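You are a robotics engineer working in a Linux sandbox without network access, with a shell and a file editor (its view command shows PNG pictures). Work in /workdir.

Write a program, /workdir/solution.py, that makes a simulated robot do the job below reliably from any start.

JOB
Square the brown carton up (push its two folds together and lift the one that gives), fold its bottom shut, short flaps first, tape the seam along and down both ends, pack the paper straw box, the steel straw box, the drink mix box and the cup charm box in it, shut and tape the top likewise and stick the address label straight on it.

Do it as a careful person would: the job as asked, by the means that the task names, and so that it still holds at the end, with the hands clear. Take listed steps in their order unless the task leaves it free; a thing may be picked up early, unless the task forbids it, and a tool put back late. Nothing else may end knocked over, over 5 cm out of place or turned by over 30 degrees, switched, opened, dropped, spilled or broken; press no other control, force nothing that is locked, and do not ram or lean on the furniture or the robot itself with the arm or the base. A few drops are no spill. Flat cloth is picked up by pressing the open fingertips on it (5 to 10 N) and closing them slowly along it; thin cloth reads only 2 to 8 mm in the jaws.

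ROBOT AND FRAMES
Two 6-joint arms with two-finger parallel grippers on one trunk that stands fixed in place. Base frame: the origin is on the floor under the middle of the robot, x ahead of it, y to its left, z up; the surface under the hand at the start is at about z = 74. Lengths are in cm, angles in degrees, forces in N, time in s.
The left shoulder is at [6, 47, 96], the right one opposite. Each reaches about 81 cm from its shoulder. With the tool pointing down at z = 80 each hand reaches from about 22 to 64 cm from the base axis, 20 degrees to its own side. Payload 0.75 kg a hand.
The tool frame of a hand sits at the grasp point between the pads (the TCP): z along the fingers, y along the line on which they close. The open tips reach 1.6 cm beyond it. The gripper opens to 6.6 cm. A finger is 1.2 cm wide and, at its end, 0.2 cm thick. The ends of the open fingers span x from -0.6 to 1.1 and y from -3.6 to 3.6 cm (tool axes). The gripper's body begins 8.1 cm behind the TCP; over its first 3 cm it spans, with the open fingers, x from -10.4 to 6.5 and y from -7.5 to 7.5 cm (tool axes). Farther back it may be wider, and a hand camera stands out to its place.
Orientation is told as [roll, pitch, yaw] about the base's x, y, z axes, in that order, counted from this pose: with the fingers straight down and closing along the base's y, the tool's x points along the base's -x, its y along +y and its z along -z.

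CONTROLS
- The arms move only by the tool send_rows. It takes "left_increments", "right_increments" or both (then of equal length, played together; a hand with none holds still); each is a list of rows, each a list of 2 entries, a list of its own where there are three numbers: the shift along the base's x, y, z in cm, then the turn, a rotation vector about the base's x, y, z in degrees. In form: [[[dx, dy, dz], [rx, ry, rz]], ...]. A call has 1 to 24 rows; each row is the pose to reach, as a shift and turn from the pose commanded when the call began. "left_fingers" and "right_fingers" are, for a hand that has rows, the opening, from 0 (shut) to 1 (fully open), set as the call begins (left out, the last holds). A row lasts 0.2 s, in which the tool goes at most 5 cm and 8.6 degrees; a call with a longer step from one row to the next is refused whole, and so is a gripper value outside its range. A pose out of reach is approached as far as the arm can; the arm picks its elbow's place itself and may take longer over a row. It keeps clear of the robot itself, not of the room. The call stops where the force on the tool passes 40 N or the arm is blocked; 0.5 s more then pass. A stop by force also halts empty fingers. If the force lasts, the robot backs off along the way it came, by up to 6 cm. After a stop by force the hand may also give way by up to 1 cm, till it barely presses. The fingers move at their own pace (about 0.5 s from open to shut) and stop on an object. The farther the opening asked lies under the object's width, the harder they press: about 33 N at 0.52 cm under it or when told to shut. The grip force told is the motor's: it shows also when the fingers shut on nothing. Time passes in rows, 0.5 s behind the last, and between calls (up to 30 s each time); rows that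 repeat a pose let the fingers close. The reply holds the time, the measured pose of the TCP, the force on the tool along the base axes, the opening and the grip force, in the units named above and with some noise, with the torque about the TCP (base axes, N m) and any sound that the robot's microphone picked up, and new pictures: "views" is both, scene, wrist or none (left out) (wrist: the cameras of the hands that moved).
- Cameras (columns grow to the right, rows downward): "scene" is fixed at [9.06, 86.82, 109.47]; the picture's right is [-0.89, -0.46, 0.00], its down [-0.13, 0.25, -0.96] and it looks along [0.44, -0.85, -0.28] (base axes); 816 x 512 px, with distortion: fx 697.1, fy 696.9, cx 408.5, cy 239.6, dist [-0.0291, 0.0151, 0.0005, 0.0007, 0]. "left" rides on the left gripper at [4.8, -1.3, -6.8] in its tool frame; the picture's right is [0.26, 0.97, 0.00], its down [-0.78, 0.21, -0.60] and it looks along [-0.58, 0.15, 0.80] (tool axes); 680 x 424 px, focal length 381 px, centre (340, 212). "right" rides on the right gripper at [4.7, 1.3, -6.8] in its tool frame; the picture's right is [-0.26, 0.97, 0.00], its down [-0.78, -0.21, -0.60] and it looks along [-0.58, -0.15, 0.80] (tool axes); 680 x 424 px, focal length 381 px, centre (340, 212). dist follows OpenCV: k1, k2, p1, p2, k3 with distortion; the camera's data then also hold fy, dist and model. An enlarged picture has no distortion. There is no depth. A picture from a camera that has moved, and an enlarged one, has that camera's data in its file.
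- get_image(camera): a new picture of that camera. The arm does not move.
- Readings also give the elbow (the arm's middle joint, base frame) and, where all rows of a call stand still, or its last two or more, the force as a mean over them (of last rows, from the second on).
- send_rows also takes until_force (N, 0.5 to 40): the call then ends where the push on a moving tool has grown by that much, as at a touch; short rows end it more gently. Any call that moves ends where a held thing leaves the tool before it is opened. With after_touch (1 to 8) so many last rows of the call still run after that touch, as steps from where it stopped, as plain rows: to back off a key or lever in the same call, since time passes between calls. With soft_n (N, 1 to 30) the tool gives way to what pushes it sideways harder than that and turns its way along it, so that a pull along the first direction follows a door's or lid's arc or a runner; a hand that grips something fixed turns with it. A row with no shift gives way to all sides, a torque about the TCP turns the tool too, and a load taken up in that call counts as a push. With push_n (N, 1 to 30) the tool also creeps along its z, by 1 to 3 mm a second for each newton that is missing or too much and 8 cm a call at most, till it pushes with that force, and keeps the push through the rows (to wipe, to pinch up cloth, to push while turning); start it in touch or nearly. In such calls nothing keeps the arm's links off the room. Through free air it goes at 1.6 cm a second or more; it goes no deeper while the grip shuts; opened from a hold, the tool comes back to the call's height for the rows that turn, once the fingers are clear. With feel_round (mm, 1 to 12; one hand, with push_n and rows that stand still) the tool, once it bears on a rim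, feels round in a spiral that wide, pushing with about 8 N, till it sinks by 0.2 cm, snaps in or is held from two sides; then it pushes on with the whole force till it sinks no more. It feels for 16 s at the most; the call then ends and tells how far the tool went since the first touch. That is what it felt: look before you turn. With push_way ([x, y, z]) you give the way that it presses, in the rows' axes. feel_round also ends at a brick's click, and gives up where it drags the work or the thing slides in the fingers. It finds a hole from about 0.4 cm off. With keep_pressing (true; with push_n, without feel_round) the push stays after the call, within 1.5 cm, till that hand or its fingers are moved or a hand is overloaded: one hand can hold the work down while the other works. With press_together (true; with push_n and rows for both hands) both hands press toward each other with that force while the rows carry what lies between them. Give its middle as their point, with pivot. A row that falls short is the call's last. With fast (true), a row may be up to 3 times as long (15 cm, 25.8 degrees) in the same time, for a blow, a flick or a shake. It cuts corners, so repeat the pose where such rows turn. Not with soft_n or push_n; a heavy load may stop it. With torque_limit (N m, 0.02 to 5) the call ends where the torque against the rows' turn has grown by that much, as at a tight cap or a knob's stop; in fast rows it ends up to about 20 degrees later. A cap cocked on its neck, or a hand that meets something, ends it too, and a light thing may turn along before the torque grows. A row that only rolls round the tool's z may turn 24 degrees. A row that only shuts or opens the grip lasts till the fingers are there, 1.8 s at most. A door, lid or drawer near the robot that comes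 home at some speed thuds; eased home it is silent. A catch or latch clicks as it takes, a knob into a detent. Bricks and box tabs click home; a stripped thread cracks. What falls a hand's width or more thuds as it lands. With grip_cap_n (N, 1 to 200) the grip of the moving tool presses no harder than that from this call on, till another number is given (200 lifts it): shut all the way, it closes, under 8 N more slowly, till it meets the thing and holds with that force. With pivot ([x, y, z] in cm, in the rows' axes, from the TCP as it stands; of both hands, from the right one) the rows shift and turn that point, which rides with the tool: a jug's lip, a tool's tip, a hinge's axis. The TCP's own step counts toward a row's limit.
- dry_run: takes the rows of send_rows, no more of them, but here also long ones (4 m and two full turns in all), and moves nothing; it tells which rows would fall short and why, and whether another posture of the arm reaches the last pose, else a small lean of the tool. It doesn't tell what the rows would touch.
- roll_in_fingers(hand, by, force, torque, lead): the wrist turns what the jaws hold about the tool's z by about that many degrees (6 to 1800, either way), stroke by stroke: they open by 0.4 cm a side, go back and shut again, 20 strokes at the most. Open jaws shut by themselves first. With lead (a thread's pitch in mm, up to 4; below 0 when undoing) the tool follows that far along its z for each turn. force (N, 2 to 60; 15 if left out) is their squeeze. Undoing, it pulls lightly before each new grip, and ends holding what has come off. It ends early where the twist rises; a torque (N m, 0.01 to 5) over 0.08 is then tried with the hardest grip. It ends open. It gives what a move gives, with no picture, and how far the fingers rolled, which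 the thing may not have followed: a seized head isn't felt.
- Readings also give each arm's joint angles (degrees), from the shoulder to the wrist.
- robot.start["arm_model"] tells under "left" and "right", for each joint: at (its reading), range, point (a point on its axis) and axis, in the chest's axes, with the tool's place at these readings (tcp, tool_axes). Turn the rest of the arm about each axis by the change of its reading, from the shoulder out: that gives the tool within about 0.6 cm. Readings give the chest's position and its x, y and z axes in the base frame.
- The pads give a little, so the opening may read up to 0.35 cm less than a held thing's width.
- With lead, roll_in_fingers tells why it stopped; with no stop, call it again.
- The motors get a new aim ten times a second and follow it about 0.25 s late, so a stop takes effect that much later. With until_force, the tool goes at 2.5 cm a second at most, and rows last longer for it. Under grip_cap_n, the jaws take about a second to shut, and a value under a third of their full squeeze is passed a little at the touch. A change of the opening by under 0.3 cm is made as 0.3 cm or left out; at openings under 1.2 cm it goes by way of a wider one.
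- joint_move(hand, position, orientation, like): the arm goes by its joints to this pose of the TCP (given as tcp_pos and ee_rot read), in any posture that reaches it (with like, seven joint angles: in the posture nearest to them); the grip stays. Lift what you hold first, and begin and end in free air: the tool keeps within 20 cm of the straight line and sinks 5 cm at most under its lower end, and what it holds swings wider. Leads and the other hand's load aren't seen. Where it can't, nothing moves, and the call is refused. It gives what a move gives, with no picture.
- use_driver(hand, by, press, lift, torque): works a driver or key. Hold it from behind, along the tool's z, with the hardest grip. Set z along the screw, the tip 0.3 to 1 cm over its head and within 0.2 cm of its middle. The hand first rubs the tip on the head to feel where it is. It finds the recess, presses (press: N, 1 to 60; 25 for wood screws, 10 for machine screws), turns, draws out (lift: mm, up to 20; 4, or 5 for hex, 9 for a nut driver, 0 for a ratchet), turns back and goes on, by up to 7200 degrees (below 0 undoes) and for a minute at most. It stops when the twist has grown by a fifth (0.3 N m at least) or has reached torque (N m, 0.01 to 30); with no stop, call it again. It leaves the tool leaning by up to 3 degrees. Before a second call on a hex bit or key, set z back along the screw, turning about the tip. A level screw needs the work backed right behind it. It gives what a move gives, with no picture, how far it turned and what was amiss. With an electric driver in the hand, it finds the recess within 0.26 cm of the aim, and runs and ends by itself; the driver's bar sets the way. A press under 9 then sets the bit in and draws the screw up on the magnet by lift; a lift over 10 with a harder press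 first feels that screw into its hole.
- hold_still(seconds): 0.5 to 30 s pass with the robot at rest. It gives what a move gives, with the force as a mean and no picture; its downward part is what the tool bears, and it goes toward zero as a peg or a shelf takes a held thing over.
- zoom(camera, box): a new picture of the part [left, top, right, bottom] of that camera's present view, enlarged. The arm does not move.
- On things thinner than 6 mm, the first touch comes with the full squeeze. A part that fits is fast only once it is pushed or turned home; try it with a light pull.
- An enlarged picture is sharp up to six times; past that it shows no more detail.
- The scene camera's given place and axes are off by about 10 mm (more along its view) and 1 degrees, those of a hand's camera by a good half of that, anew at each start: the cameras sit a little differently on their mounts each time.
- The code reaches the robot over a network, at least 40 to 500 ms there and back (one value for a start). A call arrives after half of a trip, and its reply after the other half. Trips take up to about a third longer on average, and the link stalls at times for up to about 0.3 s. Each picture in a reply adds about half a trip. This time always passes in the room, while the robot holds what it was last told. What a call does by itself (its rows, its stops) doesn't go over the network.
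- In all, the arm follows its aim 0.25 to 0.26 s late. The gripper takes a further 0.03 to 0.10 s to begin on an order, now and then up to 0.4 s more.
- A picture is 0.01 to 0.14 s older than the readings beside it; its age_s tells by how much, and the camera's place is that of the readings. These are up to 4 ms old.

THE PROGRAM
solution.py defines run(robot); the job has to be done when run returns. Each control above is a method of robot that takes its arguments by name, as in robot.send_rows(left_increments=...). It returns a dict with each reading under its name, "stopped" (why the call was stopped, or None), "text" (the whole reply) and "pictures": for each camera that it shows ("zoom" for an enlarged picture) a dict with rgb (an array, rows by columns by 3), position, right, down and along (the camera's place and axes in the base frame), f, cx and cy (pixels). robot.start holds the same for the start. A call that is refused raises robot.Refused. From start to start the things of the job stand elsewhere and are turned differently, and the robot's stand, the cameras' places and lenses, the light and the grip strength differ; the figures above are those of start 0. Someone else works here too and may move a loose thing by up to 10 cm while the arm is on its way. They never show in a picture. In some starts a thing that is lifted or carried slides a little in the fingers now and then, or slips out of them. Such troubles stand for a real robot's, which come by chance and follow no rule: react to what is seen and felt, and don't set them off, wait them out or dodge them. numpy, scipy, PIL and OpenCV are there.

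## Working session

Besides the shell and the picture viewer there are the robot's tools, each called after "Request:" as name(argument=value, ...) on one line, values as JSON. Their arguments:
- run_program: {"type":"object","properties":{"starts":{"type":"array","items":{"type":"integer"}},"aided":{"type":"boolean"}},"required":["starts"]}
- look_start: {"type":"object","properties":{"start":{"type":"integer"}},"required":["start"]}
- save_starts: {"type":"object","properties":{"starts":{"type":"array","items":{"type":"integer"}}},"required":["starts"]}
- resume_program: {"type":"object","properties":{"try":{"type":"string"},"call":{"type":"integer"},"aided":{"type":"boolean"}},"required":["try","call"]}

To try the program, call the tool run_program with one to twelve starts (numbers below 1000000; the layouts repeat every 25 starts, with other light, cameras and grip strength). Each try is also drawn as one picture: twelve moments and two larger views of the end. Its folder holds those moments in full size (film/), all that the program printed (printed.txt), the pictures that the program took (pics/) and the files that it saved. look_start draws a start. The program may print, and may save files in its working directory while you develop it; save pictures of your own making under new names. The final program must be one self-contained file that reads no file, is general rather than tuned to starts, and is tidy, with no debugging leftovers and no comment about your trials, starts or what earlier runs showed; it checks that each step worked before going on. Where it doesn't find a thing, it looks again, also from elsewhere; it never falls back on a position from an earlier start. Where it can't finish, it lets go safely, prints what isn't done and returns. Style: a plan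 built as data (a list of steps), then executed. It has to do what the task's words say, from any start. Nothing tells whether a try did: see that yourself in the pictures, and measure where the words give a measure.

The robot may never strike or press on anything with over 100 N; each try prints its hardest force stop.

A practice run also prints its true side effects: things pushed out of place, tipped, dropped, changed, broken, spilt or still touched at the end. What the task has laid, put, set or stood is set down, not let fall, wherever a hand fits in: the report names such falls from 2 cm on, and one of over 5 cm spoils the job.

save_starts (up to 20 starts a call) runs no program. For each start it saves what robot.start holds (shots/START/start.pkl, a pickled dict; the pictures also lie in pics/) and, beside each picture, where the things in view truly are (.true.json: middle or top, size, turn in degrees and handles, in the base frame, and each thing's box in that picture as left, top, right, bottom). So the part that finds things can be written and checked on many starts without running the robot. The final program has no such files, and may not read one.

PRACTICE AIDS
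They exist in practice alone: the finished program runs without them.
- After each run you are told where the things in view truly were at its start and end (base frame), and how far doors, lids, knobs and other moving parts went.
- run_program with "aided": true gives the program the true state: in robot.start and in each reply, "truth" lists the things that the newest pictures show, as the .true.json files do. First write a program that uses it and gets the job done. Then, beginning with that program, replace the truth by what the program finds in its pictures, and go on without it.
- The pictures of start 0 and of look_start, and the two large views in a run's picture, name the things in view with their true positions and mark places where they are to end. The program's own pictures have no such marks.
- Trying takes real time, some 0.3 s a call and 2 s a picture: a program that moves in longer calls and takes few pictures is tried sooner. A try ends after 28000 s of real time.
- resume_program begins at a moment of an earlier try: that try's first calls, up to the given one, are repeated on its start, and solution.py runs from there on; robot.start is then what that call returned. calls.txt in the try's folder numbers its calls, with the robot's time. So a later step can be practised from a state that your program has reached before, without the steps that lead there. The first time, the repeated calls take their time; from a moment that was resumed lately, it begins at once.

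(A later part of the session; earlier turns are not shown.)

```bash
cd /workdir && cat dev/p2_sight.py dev/p3_things.py dev/p4_eyes.py
```

```text
# ---------------------------------------------------------------- fitting block models to pictures

# Hue (degrees in the plane of log colour ratios), its tolerance, and the least strength of each colour.
COLOURS = {"card": (52, 19, 0.19), "orange": (50, 20, 0.42), "red": (3, 18, 0.35), "blue": (-120, 24, 0.28),
           "purple": (-58, 22, 0.12), "tape": (56, 20, 0.62)}
OVER_PRINT = cv2.getStructuringElement(cv2.MORPH_ELLIPSE, (31, 31))  # bridges the printing on a box
CORNERS = np.array([[a, b, c] for a in (-1, 1) for b in (-1, 1) for c in (-1, 1)], float)
EDGES = [(i, j) for i in range(8) for j in range(i) if np.abs(CORNERS[i] - CORNERS[j]).sum() == 2]


class Block:
    """A box-shaped part of a model, given by two opposite corners in a frame. Colour None only hides things."""

    def __init__(self, frame, low, high, colour):
        low, high = vec(*low), vec(*high)
        self.pose, self.half, self.colour = frame @ Pose((low + high) / 2), np.abs(high - low) / 2, colour


def cast(blocks, origin, rays):
    """For each ray: the index of the block that it meets first (or -1), how far along, and the normal there."""
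    first, depth, normal = np.full(len(rays), -1), np.full(len(rays), np.inf), np.zeros((len(rays), 3))
    for index, block in enumerate(blocks):
        start, way = (origin - block.pose.p) @ block.pose.r, rays @ block.pose.r + 1e-12
        entries, exits = np.sort([(-block.half - start) / way, (block.half - start) / way], axis=0)
        near = entries.max(axis=1)
        met = (near < exits.min(axis=1)) & (near > 0) & (near < depth)
        first[met], depth[met], normal[met] = index, near[met], block.pose.r.T[entries.argmax(axis=1)[met]]
    return first, depth, normal


def ramp(value, low, high):
    return np.clip((value - low) / (high - low), 0, 1).astype(np.float32)


def likeness(chroma, colour):
    hue, tolerance, least = COLOURS[colour]
    return (ramp(np.abs(chroma), 0.6 * least, 1.4 * least)
            * ramp(np.abs(wrap(np.angle(chroma, deg=True) - hue)), 1.3 * tolerance, 0.8 * tolerance))


def sample(image, pixels, outside=0.0):
    flat = pixels.reshape(-1, pixels.shape[-2], 2).astype(np.float32)
    return cv2.remap(image, flat, None, cv2.INTER_LINEAR, borderValue=outside).reshape(pixels.shape[:-1])


class Camera:
    """A pinhole camera."""

    def __init__(self, pose, focus, centre):
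        self.pose, self.focus, self.centre = pose, focus, centre

    def project(self, points):
        local = (points - self.pose.p) @ self.pose.r
        return self.centre + self.focus * local[..., :2] / np.maximum(local[..., 2:], 0.5)

    def rays(self, pixels):
        return np.column_stack([(pixels - self.centre) / self.focus, np.ones(len(pixels))]) @ self.pose.r.T


class View:
    """A picture of a hand's camera."""

    def __init__(self, rgb, camera, white=None):
        self.rgb, self.camera = rgb, camera
        log = np.log(cv2.GaussianBlur(self.rgb.astype(np.float32), (0, 0), 1.0) + 8)
        self.light = log.mean(axis=2)
        chroma = log[..., 0] - log[..., 1] + 1j * (log[..., 1] - log[..., 2])
        if white is None:
            grey = chroma[(np.abs(chroma) < 0.25) & (self.light > np.percentile(self.light, 40))]
            white = np.median(grey.real) + 1j * np.median(grey.imag) if grey.size else 0
        self.white, self.chroma = white, chroma - white
        shade = np.percentile(self.light, 85) - self.light
        paled = ramp(shade, 0.4, 0.9)  # card in the shade shows less colour and more grain
        card = likeness(self.chroma + paled * (1.7 * ndimage.gaussian_filter(self.chroma, 1.3) - self.chroma), "card")
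        dark = (shade > 0.75) & (np.abs(self.chroma) < 0.33) & (card < 0.5)
        self.clear = 1 - cv2.morphologyEx(dark.astype(np.float32), cv2.MORPH_OPEN, np.ones((7, 7)))
        self.shares = {"card": card}

    def share(self, colour):
        """How much each pixel looks like a colour, from 0 to 1."""
        if colour == "white" and colour not in self.shares:
            paper = cv2.morphologyEx(self.light, cv2.MORPH_CLOSE, np.ones((9, 9)))
            table = np.median(self.light[self.clear > 0])
            self.shares[colour] = ramp(paper, table + 0.05, table + 0.22) * ramp(np.abs(self.chroma), 0.3, 0.2)
        if colour not in self.shares:
            share = likeness(self.chroma, colour)
            solid = cv2.morphologyEx(share * self.clear, cv2.MORPH_OPEN, np.ones((3, 3)))
            self.shares[colour] = np.maximum(share, cv2.morphologyEx(solid, cv2.MORPH_CLOSE, OVER_PRINT))
        return self.shares[colour]

    def usable(self, colour):
        """Dark patches are taken for the robot and left out, except round the label, which lies on a dark feeder."""
        return np.ones_like(self.clear) if colour == "white" else self.clear

    def slide_score(self, blocks, about, moves):
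        """How well the coloured blocks match the picture after each (dx, dy, turn about `about`)."""
        outline = self.camera.project(np.vstack([b.pose @ (CORNERS * b.half) for b in blocks if b.colour]))
        low, high = np.maximum(outline.min(axis=0), -200) - 20, np.minimum(outline.max(axis=0), 900) + 20
        if np.any(high <= low):
            return np.zeros(len(moves))
        cell = max(3.0, np.sqrt(np.prod(high - low) / 900))
        grid = np.stack(np.meshgrid(*(np.arange(a, b, cell) for a, b in zip(low, high))), axis=-1)
        rays = self.camera.rays(grid.reshape(-1, 2))
        first, depth, _ = cast(blocks, self.camera.pose.p, rays)
        colours = np.array([b.colour or "" for b in blocks] + [""])[first].reshape(grid.shape[:2])
        score, total = np.zeros(len(moves)), 1e-6
        spin = np.exp(1j * np.radians(moves[:, 2:]))
        for colour in set(colours.ravel()) - {""}:
            away, nearest = ndimage.distance_transform_edt(colours != colour, return_indices=True)
            used = (away <= 2).ravel() & ((first < 0) | (colours != "").ravel())
            reach = depth.reshape(away.shape)[tuple(nearest)].ravel()
            points = self.camera.pose.p + rays[used] * reach[used, None]
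            flat = ((points[:, 0] - about[0]) + 1j * (points[:, 1] - about[1])) * spin
            moved = np.stack(np.broadcast_arrays(flat.real + about[0] + moves[:, :1], flat.imag + about[1] + moves[:, 1:2],
                                                 points[:, 2]), axis=-1)
            evidence = cv2.blur((2 * self.share(colour) - 1) * self.usable(colour), (int(cell), int(cell)))
            inside = away.ravel()[used] == 0
            weights = np.where(inside, 1.0, -min(1.0, 0.6 * inside.sum() / max(1, (~inside).sum())))
            score += sample(evidence, self.camera.project(moved)) @ weights
            total += used.sum()
        return score / total

    def edge_matches(self, blocks, camera, reach):
        """Points on the model's visible edges, and the places across the edge where the picture shows them."""
        owner, local, along = [], [], []
        usable = self.usable(blocks[0].colour)
        for index, block in enumerate(blocks):
            for i, j in EDGES if block.colour else ():
                a, b = CORNERS[i] * block.half, CORNERS[j] * block.half
                count = int(np.linalg.norm(b - a) / 0.8)
                owner += [index] * count
                local += [(a + (b - a) * (k + 0.5) / count) / block.half for k in range(count)]
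                along += [block.pose.r @ unit(b - a)] * count
        owner, local, along = np.array(owner), np.array(local), np.array(along)
        points = block_points(blocks, owner, local)
        pixels = camera.project(points)
        tangent = camera.project(points + 0.2 * along) - pixels
        length = np.linalg.norm(tangent, axis=1)
        across = tangent[:, ::-1] * vec(1, -1) / (length[:, None] + 1e-9)
        distance = (points - camera.pose.p) @ camera.pose.r[:, 2]
        sides = [cast(blocks, camera.pose.p, camera.rays(pixels + side * across)) for side in (-1.2, 1.2)]
        (one, near_one, face_one), (two, near_two, face_two) = sides
        names = np.array([b.colour or "hidden" for b in blocks] + [""])
        bent = ((np.abs((face_one * face_two).sum(axis=1)) < 0.8) | (names[one] != names[two])
                | (np.maximum(near_one, near_two) > distance + 2))
        seen = ((np.minimum(near_one, near_two) > distance - 0.6) & ((one == owner) | (two == owner)) & bent
                & (length > 0.3) & (distance > 4) & (names[one] != "hidden") & (names[two] != "hidden")
                & (sample(usable, pixels[None])[0] > 0.5))
        if not seen.any():
            return owner[:0], local[:0], pixels[:0], across[:0], np.zeros(0), 0
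        owner, local, pixels, across, one, two = (a[seen] for a in (owner, local, pixels, across, one, two))
        offsets = np.arange(-reach - 3, reach + 4)
        lines = pixels[:, None] + offsets[:, None] * across[:, None]

        def step(profile):
            return (profile[:, 4:-2] + profile[:, 5:-1] - profile[:, 1:-5] - profile[:, 2:-4]) / 2

        shade = np.tanh(np.abs(step(sample(self.light, lines))) / 0.3)
        sign = (names[two] == names[owner]).astype(float) - (names[one] == names[owner])
        response = shade * np.where(sign == 0, 0.6, 0.25)[:, None]
        for colour in set(names[owner]):
            mine = names[owner] == colour
            change = step(sample(self.share(colour), lines[mine]))
            response[mine] += np.where(sign[mine, None] == 0, -np.abs(change), sign[mine, None] * change)
        response *= ndimage.minimum_filter1d(sample(usable, lines), 7)[:, 3:-3]
        best = (response * np.exp(-0.5 * (offsets[3:-3] / reach) ** 2)).argmax(axis=1).clip(1, 2 * reach - 1)
        before, peak, after = (response[np.arange(len(best)), best + k] for k in (-1, 0, 1))
        found = best - reach + np.clip((after - before) / (2 * np.maximum(2 * peak - before - after, 1e-3)), -1, 1)
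        return owner, local, pixels + found[:, None] * across, across, ramp(peak, 0.08, 0.7), np.abs(sign)


def block_points(blocks, owner, local):
    places, axes = np.array([b.pose.p for b in blocks]), np.array([b.pose.r * b.half for b in blocks])
    return places[owner] + np.einsum("nij,nj->ni", axes[owner], local)


def fit_edges(views, build, guess, spread, start=None, reaches=(14, 10, 7, 5, 4, 3)):
    """Fit numbers to pictures. build(numbers) gives each view's camera pose and blocks.

    Returns the numbers, their uncertainty, and the share of the visible outline that the pictures bear out.
    """
    numbers = guess if start is None else start
    for reach in reaches:
        matches = [view.edge_matches(blocks, camera, reach) for view, (camera, blocks) in zip(views, build(numbers))]

        def misses(values):
            return np.concatenate([((camera.project(block_points(blocks, m[0], m[1])) - m[2]) * m[3]).sum(axis=1)
                                   for (camera, blocks), m in zip(build(values), matches)])

        miss, trust = misses(numbers), np.concatenate([m[4] for m in matches])
        slopes = np.column_stack([(misses(numbers + nudge) - miss) / 0.01 for nudge in np.diag(0.01 * spread)])
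        change = np.zeros(len(guess))
        for scale in reach * vec(0.6, 0.4, 0.3, 0.3):
            weight = trust / (1 + ((miss + slopes @ change) / scale) ** 2) ** 2 / 6
            stiffness = slopes.T @ (slopes * weight[:, None]) + np.eye(len(guess))
            change = -np.linalg.solve(stiffness, slopes.T @ (weight * miss) + (numbers - guess) / spread)
        numbers = numbers + change * spread
    outline = np.concatenate([m[5] * np.ones(len(m[4])) for m in matches])
    support = (outline * trust * (np.abs(miss + slopes @ change) < 2)).sum() / (outline.sum() + 4)
    return numbers, spread * np.sqrt(np.diag(np.linalg.inv(stiffness))), support


def slide(views, blocks, pose, reach, swing):
    """The pose on the table, within a reach and a turn of the given one, at which the blocks match best."""
    pitch = max(0.6, reach / 10)
    shifts = pitch * np.arange(-round(reach / pitch), round(reach / pitch) + 1)
    turns = np.linspace(-swing, swing, 2 * int(np.ceil(swing / 6)) + 1)
    moves = np.stack(np.meshgrid(shifts, shifts, turns), axis=-1).reshape(-1, 3)
    score = sum(view.slide_score(blocks, pose.p, moves) for view in views)
    return slid(pose, moves[np.argmax(score - 1e-4 * np.abs(moves).sum(axis=1))])


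def slid(pose, move):
    return pose.turned(turn(Z, move[2]), pose.p) + vec(move[0], move[1], 0)


def place(views, blocks_at, pose, reach=3.0, swing=8.0, shape=(), leeway=()):
    """Find a thing on the table. blocks_at(pose, *shape) is its model; its shape numbers are fitted too."""
    if reach > 6:
        pose = slide(views, blocks_at(pose, *shape), pose, reach, swing)
        reach, swing = 2.0, max(6.0, swing / 2)
    if reach:
        pose = slide(views, blocks_at(pose, *shape), pose, reach, swing)

    def build(numbers):
        blocks = blocks_at(slid(pose, numbers), *numbers[3:])
        return [(view.camera, blocks) for view in views]

    numbers, _, support = fit_edges(views, build, vec(0, 0, 0, *shape), vec(1.5, 1.5, 6, *leeway), reaches=(10, 7, 5, 3, 3))
    return slid(pose, numbers), numbers[3:], support


# ---------------------------------------------------------------- the carton

LENGTH, WIDTH, HEIGHT, FLAP, BOARD = 21.0, 14.0, 9.6, 7.0, 0.36
WALLS = ("front", "left", "back", "right")
LONG, SHORT = ("front", "back"), ("left", "right")
ENDS = {"bottom": -1, "top": 1}


class Carton:
    """The carton's own frame: x toward its left wall, y toward its back wall, z from its bottom to its top.

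    `opening` is the angle between the front and the end walls (0 flat, 90 square); flaps count from
    0 (in line with the wall) to 90 (shut).
    """

    def __init__(self, pose, opening=90.0, flaps=None):
        self.pose, self.opening = pose, opening
        self.flaps = dict(flaps or {(wall, end): 0.0 for wall in WALLS for end in ENDS})

    def wall(self, name):
        """A frame in the middle of the wall's board: x along the wall, y inward, z toward the top."""
        across = vec(-cosd(self.opening), sind(self.opening), 0)
        middle, along = {"front": (-WIDTH / 2 * across, X), "left": (LENGTH / 2 * X, across),
                         "back": (WIDTH / 2 * across, -X), "right": (-LENGTH / 2 * X, -across)}[name]
        inward = np.cross(Z, along)
        return self.pose @ Pose(middle - inward * BOARD / 2, np.column_stack([along, inward, Z]))

    def flap(self, wall, end, angle=None):
        """A frame in the middle of the flap's crease: x along it, y to the inner face, z to the free edge."""
        sign = ENDS[end]
        crease = Pose(Z * sign * (HEIGHT / 2 - (BOARD if wall in SHORT else 0)), np.diag([sign, 1, sign]))
        return self.wall(wall) @ crease @ Pose(r=turn(X, -(self.flaps[wall, end] if angle is None else angle)))

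    def blocks(self):
        parts = []
        for name in WALLS:
            wall, half = self.wall(name), (LENGTH if name in LONG else WIDTH) / 2
            parts.append(Block(wall, (-half, -BOARD / 2, -HEIGHT / 2), (half, BOARD / 2, HEIGHT / 2), "card"))
            half -= BOARD
            parts += [Block(self.flap(name, end), (-half, -BOARD / 2, 0), (half, BOARD / 2, FLAP), "card") for end in ENDS]
        return parts

    def moved(self, pose):
        return Carton(pose, self.opening, self.flaps)

    def opened(self, opening):
        """The same carton at another opening, its front wall where it was."""
        shift = vec(cosd(self.opening) - cosd(opening), sind(opening) - sind(self.opening), 0) * WIDTH / 2
        return Carton(self.pose @ Pose(shift), opening, self.flaps)

    def bent(self, flaps):
        return Carton(self.pose, self.opening, {**self.flaps, **flaps})

    def upright(self):
        """For a standing carton: the level frame in its middle with x away from the robot and y along the seam."""
        return level(self.pose.p, wrap(self.pose.yaw - 90, 180))

    def sides(self):
        """For a standing carton: the walls on the robot's left and right, the near one and the far one."""
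        return SHORT[::int(np.sign(self.pose.r[1, 0]))] + LONG[::int(np.sign(self.pose.r[0, 1]))]

    def footing(self):
        """For a carton that lies on its front wall: the level frame on the table under that wall's middle."""
        return level((*self.wall("front").p[:2], TABLE), self.pose.yaw - 90)


def fit_carton(views, known, reach, swing, loose=()):
    """Fit the carton's place and opening to pictures, and the angles of the flaps that are named as loose."""
    def model(pose, opening, *angles):
        return known.moved(pose).opened(opening).bent(dict(zip(loose, angles)))

    def blocks(*numbers):
        return model(*numbers).blocks()

    def agreement(angles):
        trusts = [view.edge_matches(blocks(pose, *angles), view.camera, 4)[4] for view in views]
        return (np.concatenate(trusts) - 0.3).sum() - 0.03 * np.abs(angles - expected).sum()

    expected = vec(known.opening, *(known.flaps[flap] for flap in loose))
    give_way = 6 if known.opening > 10 else 0.3
    pose, angles, support = place(views, lambda at, opening: blocks(at, opening, *expected[1:]), known.pose, reach, swing,
                                  expected[:1], [give_way])
    angles = vec(*angles, *expected[1:])
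    for flap in np.eye(len(angles), dtype=bool)[1:]:
        angles = max((np.where(flap, angle, angles) for angle in range(-80, 106, 5)), key=agreement)
    if loose:
        pose, angles, support = place(views, blocks, pose, 0, 0, angles, [give_way] + [6] * len(loose))
    return model(pose, *angles), support


def flat_carton(pose):
    """The folded carton whose middle lies at a level pose, its top flaps toward that pose's x."""
    return Carton(pose @ Pose((0, 0, 0.6), np.column_stack([Y, Z, X])), 2.0)


# ---------------------------------------------------------------- the tape gun, the goods and the label

GUN_ROLL, GUN_ROLLER, GUN_NOSE = vec(3.76, 1.09, 0), vec(14.05, -4.9, 0.2), vec(14.5, -5, -2.9)
GUN_REST, GUN_WEIGHT, ROLLER_RADIUS = 2.9, 4.9, 1.25
GOODS = {"steel straw box": (vec(16, 4, 2.4), "blue"), "paper straw box": (vec(16, 4, 3.2), "red"),
         "drink mix box": (vec(7, 4.5, 3.6), "orange"), "cup charm box": (vec(6, 4.5, 3), "purple")}
TRAY_FLOOR = TABLE + 0.4
LABEL, FEEDER_TOP = vec(11.4, 7.6, 0.02), TABLE + 7.5


def disc(frame, radius, low, high, colour):
    half = radius * vec(cosd(15), sind(15)) * 1.01
    return [Block(frame @ level((0, 0, 0), a), (*-half, low), (*half, high), colour) for a in range(0, 180, 30)]


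def gun_blocks(pose, roll="card"):
    """The gun lies on its side: x from the handle to the nose, y from the roller to the tape roll."""
    axle = pose @ Pose(GUN_ROLL)
    handle = Block(pose, (-15.05, -2.7, -1.6), (-2.1, -0.68, 1.6), "red")
    return [handle] + disc(axle, 5.42, -2.15, 2.65, roll) + disc(axle, 3.8, -2.25, 2.75, "red")


def hanging_gun_blocks(pose):
    """The gun with its grey side plate and the tape that runs from its roll round the roller to the blade."""
    def ribbon(first, last):
        length, heading = np.linalg.norm(last - first), atand(*(last - first)[::-1])
        return Block(pose @ level((*first, 0), heading), (0, -0.05, -2.15), (length, 0.05, 2.65), "tape")

    plate = [Block(pose, (-2.6, -3.4, -3), (7, 2, -2.35), None), Block(pose @ level((6, -0.7, 0), -28), (0, -2.2, -3), (10, 2, -2.35), None)]
    return gun_blocks(pose, "tape") + plate + [ribbon(vec(8.64, 3.44), vec(12.92, -5.44)), ribbon(vec(15, -4), vec(12.6, -2.1))]


def goods_blocks(name, pose):
    size, colour = GOODS[name]
    return [Block(pose, -size / 2, size / 2, colour)]


def label_blocks(pose):
    return [Block(pose, -LABEL / 2, LABEL / 2, "white")]


# ---------------------------------------------------------------- looking

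PARK = {"left": Pose((30, 46, 108), TOOL_DOWN), "right": Pose((30, -46, 108), TOOL_DOWN)}
SIDE = {"left": 1, "right": -1}
OTHER = {"left": "right", "right": "left"}


def heading_of(direction):
    return atand(direction[1], direction[0])


class Eyes:
    """Takes pictures with the hands' cameras and calibrates the arms by them."""

    def __init__(self, rig):
        self.rig, self.white = rig, {}

    def shoot(self, hand):
        arm, picture = self.rig.arms[hand], self.rig.robot.get_image(camera=hand)["pictures"][hand]
        joints = inverse(hand, camera_pose(picture) @ arm.mount.inv(), arm.read_joints)
        pose = forward(hand, joints + arm.error) @ arm.mount @ arm.mount_error
        view = View(picture["rgb"], Camera(pose, picture["f"], vec(picture["cx"], picture["cy"]) - 0.5), self.white.get(hand))
        view.hand, view.joints = hand, joints
        self.white[hand] = view.white
        return view

    def viewpoints(self, hand, target, heading, dip, distance, rolls=range(0, 360, 20)):
        """Tool poses, with their joint angles, from which the camera sees the target between the open fingers."""
        along = vec(cosd(heading) * cosd(dip), sind(heading) * cosd(dip), -sind(dip))
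        for roll in rolls:
            axes = aim(along, vec(-sind(heading), cosd(heading), 0)) @ turn(Z, roll) @ turn(X, -6)
            pose = Pose(target - distance * along, axes) @ self.rig.arms[hand].mount.inv()
            if self.rig.in_reach(hand, pose):
                for joints in postures(hand, pose):
                    if joint_margin(joints) > 12 and abs(joints[4]) > 25:
                        yield pose, joints

    def look(self, hand, target, heading, dip, distance, **limits):
        """A picture from the given side and steepness, or from the nearest to them that the arm can reach."""
        arm = self.rig.arms[hand]
        easy = heading_of(target - SHOULDER[hand])
        for share in np.linspace(0, 1, 6):
            towards = heading + share * wrap(easy - heading)
            choice = [(np.abs(joints - arm.joints).max() + 200 * (joints[4] < 0), pose) for pose, joints
                      in self.viewpoints(hand, target, towards, dip + share * (50 - dip), distance, **limits)
                      if (pose @ HAND_OUTLINE)[:, 2].min() > TABLE + 9]
            if choice:
                self.rig.travel(**{hand: min(choice, key=lambda entry: entry[0])[1]}, gaps={hand: FULL_GAP})
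                return self.shoot(hand)
        raise Trouble(f"the {hand} hand cannot get to look there")

    def spread_viewpoints(self, hand, target, count):
        """Viewpoints whose wrist angles differ as much as possible."""
        pool = [(pose, joints) for heading in range(-150, 180, 30) for dip, distance in ((42, 44), (58, 38), (78, 41))
                for pose, joints in self.viewpoints(hand, target, heading, dip, distance)
                if joints[4] > 0 and np.abs(joints[3:]).max() < 125 and pose.p[0] < 58 and pose.p[2] > TABLE + 21
                and (pose @ HAND_OUTLINE)[:, 2].min() > TABLE + 17]
        angles = np.array([joints * vec(1.5, 1.5, 1.5, 1, 1.5, 0.7) for _, joints in pool])
        picked = [np.argmax(angles[:, 5])]
        while len(picked) < count:
            picked.append(np.argmax(np.linalg.norm(angles[:, None] - angles[picked], axis=2).min(axis=1)))
        return [pool[k][0] for k in sorted(picked, key=lambda k: angles[k, 5])]

    def calibrate(self, pose):
        """Find each arm's joint and camera errors from many views of the flat carton that lies near a pose."""
        views = []
        for hand in HANDS:
            for viewpoint in self.spread_viewpoints(hand, pose.p, 7):
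                self.rig.travel(**{hand: viewpoint})
                views.append(self.shoot(hand))
            self.rig.travel(**{hand: PARK[hand]})

        def cameras(numbers):
            errors = dict(zip(HANDS, numbers[:24].reshape(2, 12)))
            for view in views:
                error = errors[view.hand]
                eye = forward(view.hand, view.joints + error[6:]) @ self.rig.arms[view.hand].mount
                yield Camera(eye @ Pose(error[:3], turn(error[3:6])), view.camera.focus, view.camera.centre)

        def build(numbers):
            blocks = flat_carton(slid(pose, numbers[24:])).blocks()
            return [(camera, blocks) for camera in cameras(numbers)]

        marks = vec((8, 12, 1), (-8, 12, 1), (8, -12, 1), (-8, -12, 1))
        seen = [view.camera.project(slide([view], flat_carton(pose).blocks(), pose, 6, 8) @ marks) for view in views]
        spread = vec(*[0.4, 0.4, 0.8, 0.35, 0.35, 0.35, 1, 1, 1, 2.5, 2.5, 2.5] * 2, 4, 4, 6)

        def misses(numbers):
            points = slid(pose, numbers[24:]) @ marks
            pixels = [camera.project(points) - wanted for camera, wanted in zip(cameras(numbers), seen)]
            return np.concatenate([np.ravel(pixels) / 8, numbers / spread])

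        rough = optimize.least_squares(misses, np.zeros(27), loss="soft_l1", x_scale=spread, max_nfev=12).x
        numbers, doubt, support = fit_edges(views, build, np.zeros(27), spread, rough, (20, 14, 10, 7, 5, 3, 3))
        dbg('cal', numbers=numbers, doubt=doubt, support=support, views=views, built=build(numbers))  # DEV
        if support < 0.75:
            raise Trouble("the pictures of the flat carton do not agree")
        for hand, error in zip(HANDS, numbers[:24].reshape(2, 12)):
            self.rig.arms[hand].calibrate(error)
        return slid(pose, numbers[24:])
```

```bash
cd /workdir && cat dev/p5_job.py dev/p6_fold.py
```

```text
# ---------------------------------------------------------------- keeping track of the things

class Bench:
    """What is known of the things on the table, and how it is found out."""

    def __init__(self, robot):
        self.rig = Rig(robot)
        self.eyes = Eyes(self.rig)
        self.carton = self.gun = self.gun_home = self.hold = self.label = None
        self.goods = {}

    def search(self, what, hand, blocks_at, pose, sights, reach, swing, least=0.6):
        """Look for a thing from one (heading, dip, distance) after another until it is found."""
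        for sight in sights:
            view = self.eyes.look(hand, pose.p, *sight)
            found, _, support = place([view], blocks_at, pose, reach, swing)
            dbg(what, pose=found, support=support, views=[view], built=[(view.camera, blocks_at(found))])  # DEV
            if support > least:
                return found
        raise Trouble(f"the {what} was not found")

    def calibrate(self):
        self.rig.travel(**PARK, gaps=dict(left=FULL_GAP, right=FULL_GAP))
        sights = [(-50, 62, 50), (-70, 55, 52), (-30, 55, 52)]
        rough = self.search("flat carton", "left", lambda pose: flat_carton(pose).blocks(), level((46, -7, TABLE), 0),
                            sights, 20, 36, least=0.25)
        self.carton = flat_carton(self.eyes.calibrate(rough))

    def survey(self):
        middle = self.carton.pose.p
        self.label = self.find_label(level((middle[0] + 9, middle[1] - 24, FEEDER_TOP), 0))
        self.rig.right_limit = self.label.p[1] - 44
        self.gun = self.find_gun(level((self.label.p[0] - 9, self.label.p[1] - 17, TABLE + GUN_REST), 0))
        self.rig.travel(right=PARK["right"])
        for name, (size, _) in GOODS.items():
            self.goods[name] = level((middle[0], middle[1] + 40, TRAY_FLOOR + size[2] / 2), 0)
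        self.find_goods(list(GOODS))
        self.rig.travel(left=PARK["left"])

    def find_label(self, near):
        sights = [(20, 70, 36), (0, 55, 34), (50, 60, 38)]
        return self.search("label", "right", label_blocks, near, sights, 14, 30)

    def find_gun(self, near):
        sights = [(0, 78, 38), (-30, 60, 38), (30, 60, 42)]
        return self.search("tape gun", "right", gun_blocks, near, sights, 14, 36)

    def find_goods(self, names):
        """Find boxes near where they were last seen; a box that glare or a finger hides gets another look."""
        missing = list(names)
        for sight in [(0, 72, 36), (-45, 58, 36), (45, 58, 36), (0, 50, 40)]:
            view = self.eyes.look("left", np.mean([self.goods[name].p for name in missing], axis=0), *sight)
            for name in list(missing):
                pose, _, support = place([view], partial(goods_blocks, name), self.goods[name], 18, 36)
                dbg(name, pose=pose, support=support, views=[view], built=[(view.camera, goods_blocks(name, pose))])  # DEV
                if support > 0.55:
                    self.goods[name] = pose
                    missing.remove(name)
            if not missing:
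                return
        raise Trouble(f"the {missing[0]} was not found")

    def nearest_goods(self):
        """How far to the left the boxes on the tray begin."""
        return min((pose.p[1] for pose in self.goods.values()), default=np.inf)

    def hover(self, hand, blocks_at, pose, standoff, find):
        """Bring the open hand to its standoff at a thing, which may be moved meanwhile, and return the thing's pose."""
        for _ in range(3):
            self.rig.travel(**{hand: standoff(pose)}, gaps={hand: FULL_GAP})
            view = self.eyes.shoot(hand)
            found, _, support = place([view], blocks_at, pose, 11, 6)
            dbg('hover', pose=found, support=support, views=[view], built=[(view.camera, blocks_at(found))])  # DEV
            if support > 0.35 and np.all(pose.gap(found) < vec(1.5, 6)):
                return found
            before, pose = pose, find(pose)
            if np.all(before.gap(pose) < vec(0.7, 4)):
                self.rig.travel(**{hand: standoff(pose)})
                return pose
        raise Trouble("a thing does not stay where it is")

    def set_carton(self, carton):
        self.carton = carton
        self.rig.ceiling = max(FEEDER_TOP, *((b.pose @ (CORNERS * b.half))[:, 2].max() for b in carton.blocks())) + 2.5

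    def find_carton(self, loose=(), hands=HANDS):
        """Look at the carton from both sides, and from elsewhere while the pictures leave doubt."""
        guesses = [(self.carton, 3, 8), (self.carton, 12, 30)]
        if abs(self.carton.pose.r[2, 2]) < 0.5:
            guesses += [(self.carton.opened(opening), 8, 18) for opening in (2, 25, 40, 55, 70, 85)]
        best, views = (None, 0), []
        for heading, dip in [(55, 52), (30, 62), (80, 45)]:
            for hand in hands:
                views.append(self.eyes.look(hand, self.carton.pose.p, -SIDE[hand] * heading, dip, 48))
            for guess in guesses:
                best = max(best, fit_carton(views, *guess, loose), key=lambda fit: fit[1])
                sure = best[1] > (0.55 if np.all(self.carton.pose.gap(best[0].pose) < vec(2, 6)) else 0.65)
                if sure:
                    break
            dbg('carton', carton=best[0], support=best[1], views=views, built=[(v.camera, best[0].blocks()) for v in views])  # DEV
            if sure:
                break
        if best[1] < 0.5:
            raise Trouble("the carton was not found")
        self.set_carton(best[0])

    def carton_is_there(self):
        """A glance from where the hands stand. If the carton has been moved, it is looked for anew."""
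        free = [hand for hand in HANDS if self.rig.arms[hand].gap > FULL_GAP - 0.5]
        views = [self.eyes.shoot(hand) for hand in free]
        carton, support = fit_carton(views, self.carton, 11, 0)
        dbg('glance', carton=carton, support=support, views=views, built=[(v.camera, carton.blocks()) for v in views])  # DEV
        if support > 0.25 and np.all(self.carton.pose.gap(carton.pose) < vec(1.2, 4)):
            return True
        self.find_carton(hands=free)
        return False

    def approach(self, standoffs, gaps):
        """Bring the hands to the poses that standoffs() gives for the carton, which may be moved meanwhile."""
        for attempt in range(3):
            before, goals = self.carton.pose, standoffs()
            self.rig.travel(**goals, gaps={hand: FULL_GAP for hand in goals})
            if self.carton_is_there():
                break
            if np.all(before.gap(self.carton.pose) < vec(1, 4)):
                self.rig.travel(**standoffs())
                break
        else:
            raise Trouble("the carton does not stay where it is")
        self.rig.grip(rows=2, **gaps)


# ---------------------------------------------------------------- squaring and folding the carton

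RIGHT_FOLD = -LENGTH / 2 - WIDTH


class Folding(Bench):
    """The steps that give the carton its shape."""

    def work_place(self, y, z, axes):
        """Where the standing carton is worked on: in reach of both arms, short of the label's feeder."""
        return Pose((np.clip(self.label.p[0] - 15, 36.5, 39), y, TABLE + z), axes)

    def align(self):
        """Slide the flat carton, caged by its bottom flaps, square to the robot and away from the feeder."""
        def cage(at, room, height, force=0):
            left = at_tip(vec(-8.3, LENGTH / 2 - BOARD + 0.7 + room, height), lean(-Y, 4))
            right = at_tip(vec(-8.3, RIGHT_FOLD + BOARD - 0.7 - room, height), lean(X, 16, -Y))
            down = -1.0 * Z * (height == 0)
            return dict(left=Push(at @ left, down - force * at.r[:, 1]), right=Push(at @ right, down + force * at.r[:, 1]))

        rig, goods = self.rig, self.nearest_goods()
        goal = level((np.clip(self.label.p[0] - 14, 39, 44), min(self.label.p[1] + 37.5, goods - 19.5), TABLE), 0)
        for _ in range(3):
            if np.all(goal.gap(self.carton.footing()) < vec(2, 5)):
                return
            self.approach(lambda: cage(self.carton.footing(), 1.5, 13), dict(left=5.3, right=0))
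            footing = self.carton.footing()
            rig.move(**cage(footing, 1.5, 2), rest=1)
            rig.settle(*HANDS)
            rig.move(**cage(footing, 1.5, 0), step=1.5)
            rig.move(**cage(footing, 0, 0, 8), step=1)
            rig.move(**cage(goal, 0, 0, 8), step=1, spin=2.5, rest=2)
            rig.move(**cage(goal, 1.2, 1), step=1.5)
            rig.move(**cage(goal, 1.5, 13))
            self.set_carton(self.carton.moved(goal @ footing.inv() @ self.carton.pose))
            self.find_carton()
        raise Trouble("the flat carton does not slide into place")

    def open_carton(self):
        """Push the two folds together and lift the right one, which gives once the fingers lie flush on the folds."""
        def left(force, tilt, room=0.0, lift=0.0):
            tips = at_tip(vec(0, LENGTH / 2 + 1.1 + room, lift), lean(-Y, tilt, -Y))
            return Push(at @ tips, at.r @ vec(0, -force, -3 * (lift == 0)))

        def right(force, tilt, angle=0.0, room=0.0, lift=0.0):
            fold = vec(0, -LENGTH / 2, lift + 1.1 * sind(tilt)) + turn(X, -angle) @ vec(0, -WIDTH - 0.2 - room, 0)
            return Push(at @ at_tip(fold, lean(Y, tilt)), at.r @ vec(0, force, -3 * (angle == lift == 0)))

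        def standoffs():
            nonlocal at
            at = self.carton.footing()
            return dict(left=left(0, 10, 2, 12), right=right(0, 24, 0, 2, 12))

        def span():
            return np.linalg.norm(rig.left.pose @ (TIP * Z) - rig.right.pose @ (TIP * Z))

        rig, at = self.rig, None
        self.approach(standoffs, dict(left=5.3, right=5.3))
        before = at
        for force, tilt, other in [(29, 12, 30), (32, 17, 34), (32, 10, 27), (33, 20, 33)]:
            rig.move(left=left(0, tilt, 1.7, 0.7), right=right(0, other, 0, 1.7, 0.7), rest=1)
            rig.settle(*HANDS)
            rig.move(left=[left(0, tilt, 1.2), left(0, tilt, -1), left(12, tilt, -0.6)],
                     right=[right(0, other, 0, 1.2), right(0, other, 0, -1), right(12, other, 0, -0.6)], step=0.8, rest=1)
            flat = span()
            if flat < LENGTH + WIDTH + 0.1:
                raise Trouble("a fingertip has slid over a fold")
            rig.move(right=right(14, other, 9), step=0.5)
            rig.move(left=[left(force, tilt + change) for change in (0, 3, -3, 0)], step=0.5, spin=1.2,
                     right=[right(force, other + change, angle) for change, angle in ((0, 10), (3, 11), (-3, 12), (0, 14))])
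            rig.move(left=left(14, tilt), right=[right(22, other - 3, 22), right(14, 22, 38)], step=0.8, rest=1)
            print('span',force,flat,span())  # DEV
            if span() < flat - 0.9:
                break
            rig.move(left=[left(10, tilt), left(0, tilt, 1, 0.2)], right=[right(10, other, 2), right(0, other, 0, 1, 0.2)], step=1)
        else:
            raise Trouble("the carton has not opened")
        at = level((48.5, min(at.p[1], max(self.label.p[1] + 35, 6)), TABLE), 0)
        rig.move(left=left(11, 30, 0, 0.1), right=right(11, 22, 55, 0, -1), step=1.5, spin=4)
        rig.move(right=[right(11, 22, angle, 0, -1.5) for angle in (65, 74)], step=1.5, rest=8)
        rig.move(left=left(0, 22, 0.3, 5), right=right(0, 22, 38, 2), step=1.5)
        rig.move(left=left(0, 20, 3.5, 17), right=right(0, 22, 38, 2.5, 10))
        self.set_carton(self.carton.moved(at @ before.inv() @ self.carton.pose).opened(30))
        self.find_carton()
        if self.carton.opening < 18:
            raise Trouble("the carton has not stayed open")

    def square_carton(self):
        """With the front flap pinned down, push the walls past square so that they spring back to it."""
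        def pin(x, z):
            return at_tip(vec(x, -2.2, z), lean(turn(Z, -9) @ X, 49))

        def push(angle, room=0.0):
            tilt = np.interp(angle, [30, 80, 130], [24, 35, 45])
            fold = vec(-1.2, -LENGTH / 2 - room, BOARD) + turn(X, -angle) @ vec(0, -WIDTH - 0.2, 0)
            slope = min(tilt - FLANK, 90 - angle)
            return at_tip(fold + np.interp(angle, [30, 80], [3.4, 2.8]) * vec(0, sind(slope), -cosd(slope)), lean(Y, tilt))

        rig = self.rig
        self.approach(lambda: dict(left=self.carton.footing() @ pin(-13, 16),
                                   right=self.carton.footing() @ push(self.carton.opening, 1.8) + 14 * Z), dict(left=0.8, right=4))
        at, first = self.carton.footing(), int(self.carton.opening)
        rig.move(left=at @ pin(-12.8, 2.2), right=at @ push(first, 1.8), rest=1)
        rig.settle("left")
        rig.move(left=[at @ pin(-10.2, 1.6), Push(at @ pin(-10.2, 0.8), -14 * Z)], step=1.5, rest=1)
        rig.move(right=[Push(at @ push(angle), at.r @ vec(0, sind(angle), cosd(angle)) * angle / 18)
                        for angle in np.linspace(first, 137, 22)], step=1.5, rest=15)
        rig.move(right=[at @ push(angle) for angle in range(132, 68, -4)], step=1.2)
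        rig.move(left=[at @ pin(-10.2, 1.6), at @ pin(-13, 2.5), at @ pin(-13.5, 17)], right=at @ push(70, 3) + 9 * Z, step=2.5)
        self.set_carton(self.carton.opened(85))
        self.find_carton()
        if self.carton.opening < 78:
            raise Trouble("the carton is not square")

    def stand_carton(self):
        """Take the lying carton by its upper bottom flap and stand it on its top flaps."""
        def pinch(back=0, lift=0, dip=0.25):
            flap, side = self.carton.flap("back", "bottom"), self.carton.pose.r[:, 0]
            axes = aim(-flap.r[:, 2] - 0.8 * side - dip * Z, -flap.r[:, 2] - dip * Z)
            return Pose(flap @ vec(0, 0, 6) + side - back * axes[:, 2] + lift * Z, axes)

        rig = self.rig
        self.approach(lambda: dict(left=pinch(5, 10)), dict(left=4.5))
        rig.travel(right=PARK["right"])
        rig.move(left=pinch(4.2), rest=1)
        rig.settle("left")
        rig.move(left=[pinch(), pinch(dip=0)], step=2, rest=1)
        rig.grip(left=0)
        if rig.left.gap < 0.1:
            raise Trouble("the flap is not between the fingers")
        hold = self.carton.pose.inv() @ pinch(dip=0)
        goal = self.work_place(-5, HEIGHT / 2 + FLAP, np.column_stack([Y, X, -Z]))
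        rig.move(left=sweep("left", rig.left.joints, hold, self.carton.pose + 11 * Z, goal + 6 * Z), step=2, spin=7.5)
        rig.move(left=[(goal + 2 * Z) @ hold, (goal - 0.4 * Z) @ hold], step=1, rest=1)
        rig.grip(left=4)
        rig.move(left=rig.left.goal @ Pose(-7 * Z))
        self.set_carton(self.carton.moved(goal))
        self.find_carton()

    def fold_short_flaps(self, end):
        """Push both at once, so that the carton stays, and far past level, since they spring back.

        Each push begins a little toward its fold, which keeps the carton square while the flaps enter.
        """
        def push(wall, angle):
            tilt, aside = np.interp(angle, [0, 90, 130], [38, 32, 22]), np.interp(angle, [40, 100], [1.5, 0])
            point, away = self.carton.flap(wall, end, angle) @ vec(0, -0.3, 5), self.carton.upright().r[:, 0]
            point += away * (1.3 + (self.carton.pose.p - point) @ away) - aside * self.carton.wall(wall).r[:, 0]
            return at_tip(point, lean(self.carton.wall(wall).r[:, 1], tilt, -away))

        def both(angles, lift=0):
            return {hand: [push(wall, angle) + lift * Z for angle in angles] for hand, wall in zip(HANDS, walls)}

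        rig, flaps = self.rig, [(wall, end) for wall in SHORT]
        walls = self.carton.sides()[:2]
        first = min(self.carton.flaps[flap] for flap in flaps) - 25
        self.approach(lambda: both([min(first, 0)], 10), dict(left=0, right=0))
        rig.move(**both([first]), rest=1)
        rig.settle(*HANDS)
        last = 150 if end == "bottom" else 145  # the goods lie under the top flaps
        rig.move(**both(np.linspace(first, last, 18)), step=1.5, rest=15)
        rig.move(**both(range(last, 54, -10)), step=2)
        rig.move(**both([50], 8))
        self.set_carton(self.carton.bent(dict.fromkeys(flaps, 78)))
        self.find_carton(flaps)
        if min(self.carton.flaps[flap] for flap in flaps) < 65:
            raise Trouble("a short flap has sprung back")

    def fold_long_flaps(self, end):
        """One hand holds the short flaps under while the other turns a long flap over them; then the second one."""
        def pinch(hand, angle, back=0):
            flap, side = self.carton.flap(walls[hand], end, angle), SIDE[hand] * self.carton.upright().r[:, 1]
            axes = aim(-side - 0.25 * flap.r[:, 2], -flap.r[:, 2])
            return Pose(flap @ vec(0, 0, 4.6) + 9.8 * side - back * axes[:, 2], axes)

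        def wedge(depth):
            top = self.carton.upright()
            return at_tip(top @ vec(2.6 * order - 0.3, 0, HEIGHT / 2 - BOARD / 2 - depth), aim(-Z, -top.r[:, 0]))

        def take(hand):
            rig.move(**{hand: pinch(hand, first[hand], 4)}, rest=1)
            rig.settle(hand)
            rig.move(**{hand: pinch(hand, first[hand])}, step=2, rest=1)
            rig.grip(**{hand: 0})
            if rig.arms[hand].gap < 0.1:
                raise Trouble("a long flap is not between the fingers")

        def roll(hand, low, high):
            return [pinch(hand, angle) for angle in np.linspace(low, high, 10)]

        rig, order = self.rig, 1 if end == "bottom" else -1  # at the top, the right hand would meet the feeder on the far side
        walls = dict(zip(HANDS, self.carton.sides()[2:][::order]))
        first = {hand: self.carton.flaps[wall, end] for hand, wall in walls.items()}
        self.approach(lambda: dict(left=[pinch("left", first["left"], 9) + 5 * Z] + roll("left", first["left"], 80),
                                   right=wedge(-10) - 5 * Y), dict(left=3.5))
        take("left")
        rig.move(right=wedge(-6), rest=1)
        rig.settle("right")
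        rig.move(right=wedge(1.5), step=1.5, rest=1)
        rig.move(left=roll("left", first["left"], 50), rest=1)
        rig.move(right=[wedge(-5), wedge(-10) - 5 * Y], step=2)
        rig.move(left=roll("left", 50, 75))
        rig.travel(right=[pinch("right", first["right"], 8) + 4 * Z] + roll("right", first["right"], 80), gaps=dict(right=3.5))
        take("right")
        rig.move(right=roll("right", first["right"], 75), rest=12)
        rig.move(**{hand: roll(hand, 70, 45) for hand in HANDS})
        rig.grip(left=3, right=3)
        rig.move(**{hand: pinch(hand, 45, 6) for hand in HANDS}, step=2)
        flaps = [(wall, end) for wall in LONG]
        self.set_carton(self.carton.bent({**dict.fromkeys(flaps, 42), **{(wall, end): 85 for wall in SHORT}}))
        self.find_carton(flaps)
        if min(self.carton.flaps[flap] for flap in flaps) < 14:
            raise Trouble("a long flap is not over the short ones")

    def over_ends(self):
        """Standoffs from which both cameras see the standing carton."""
        return {hand: self.carton.upright() @ at_tip(vec(0, 13 * side, 17), lean(-side * Y, 8)) for hand, side in SIDE.items()}

    def crease_long_flaps(self, end):
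        """Press both long flaps flat, if they still gape wider than one open hand can hold."""
        def press(angles, lift=0, force=0):
            at = self.carton.upright()
            return {hand: [Push(at_tip(self.carton.flap(wall, end, angle) @ vec(0, -0.4, 4.6) + 3 * SIDE[hand] * at.r[:, 1] + lift * Z,
                                       at.r @ lean(-SIDE[hand] * Y, 42)), -force * Z) for angle in angles]
                    for hand, wall in zip(HANDS, self.carton.sides()[2:])}

        rig, flaps = self.rig, [(wall, end) for wall in LONG]
        for attempt in range(3):
            first = min(self.carton.flaps[flap] for flap in flaps)
            if first > (38, 33, 33)[attempt]:
                return
            if attempt == 2:
                raise Trouble("the long flaps spring back too far")
            self.approach(self.over_ends, dict(left=0, right=0))
            rig.move(**press([first - 20], 5))
            rig.move(**press(np.linspace(first - 20, 90, 8)), step=1.5)
            rig.move(**press([92], force=12), rest=15)
            rig.move(**press(range(90, 19, -10)), step=2)
            rig.move(**press([20], 6))
            self.set_carton(self.carton.bent(dict.fromkeys(flaps, 42)))
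            self.find_carton(flaps)
```

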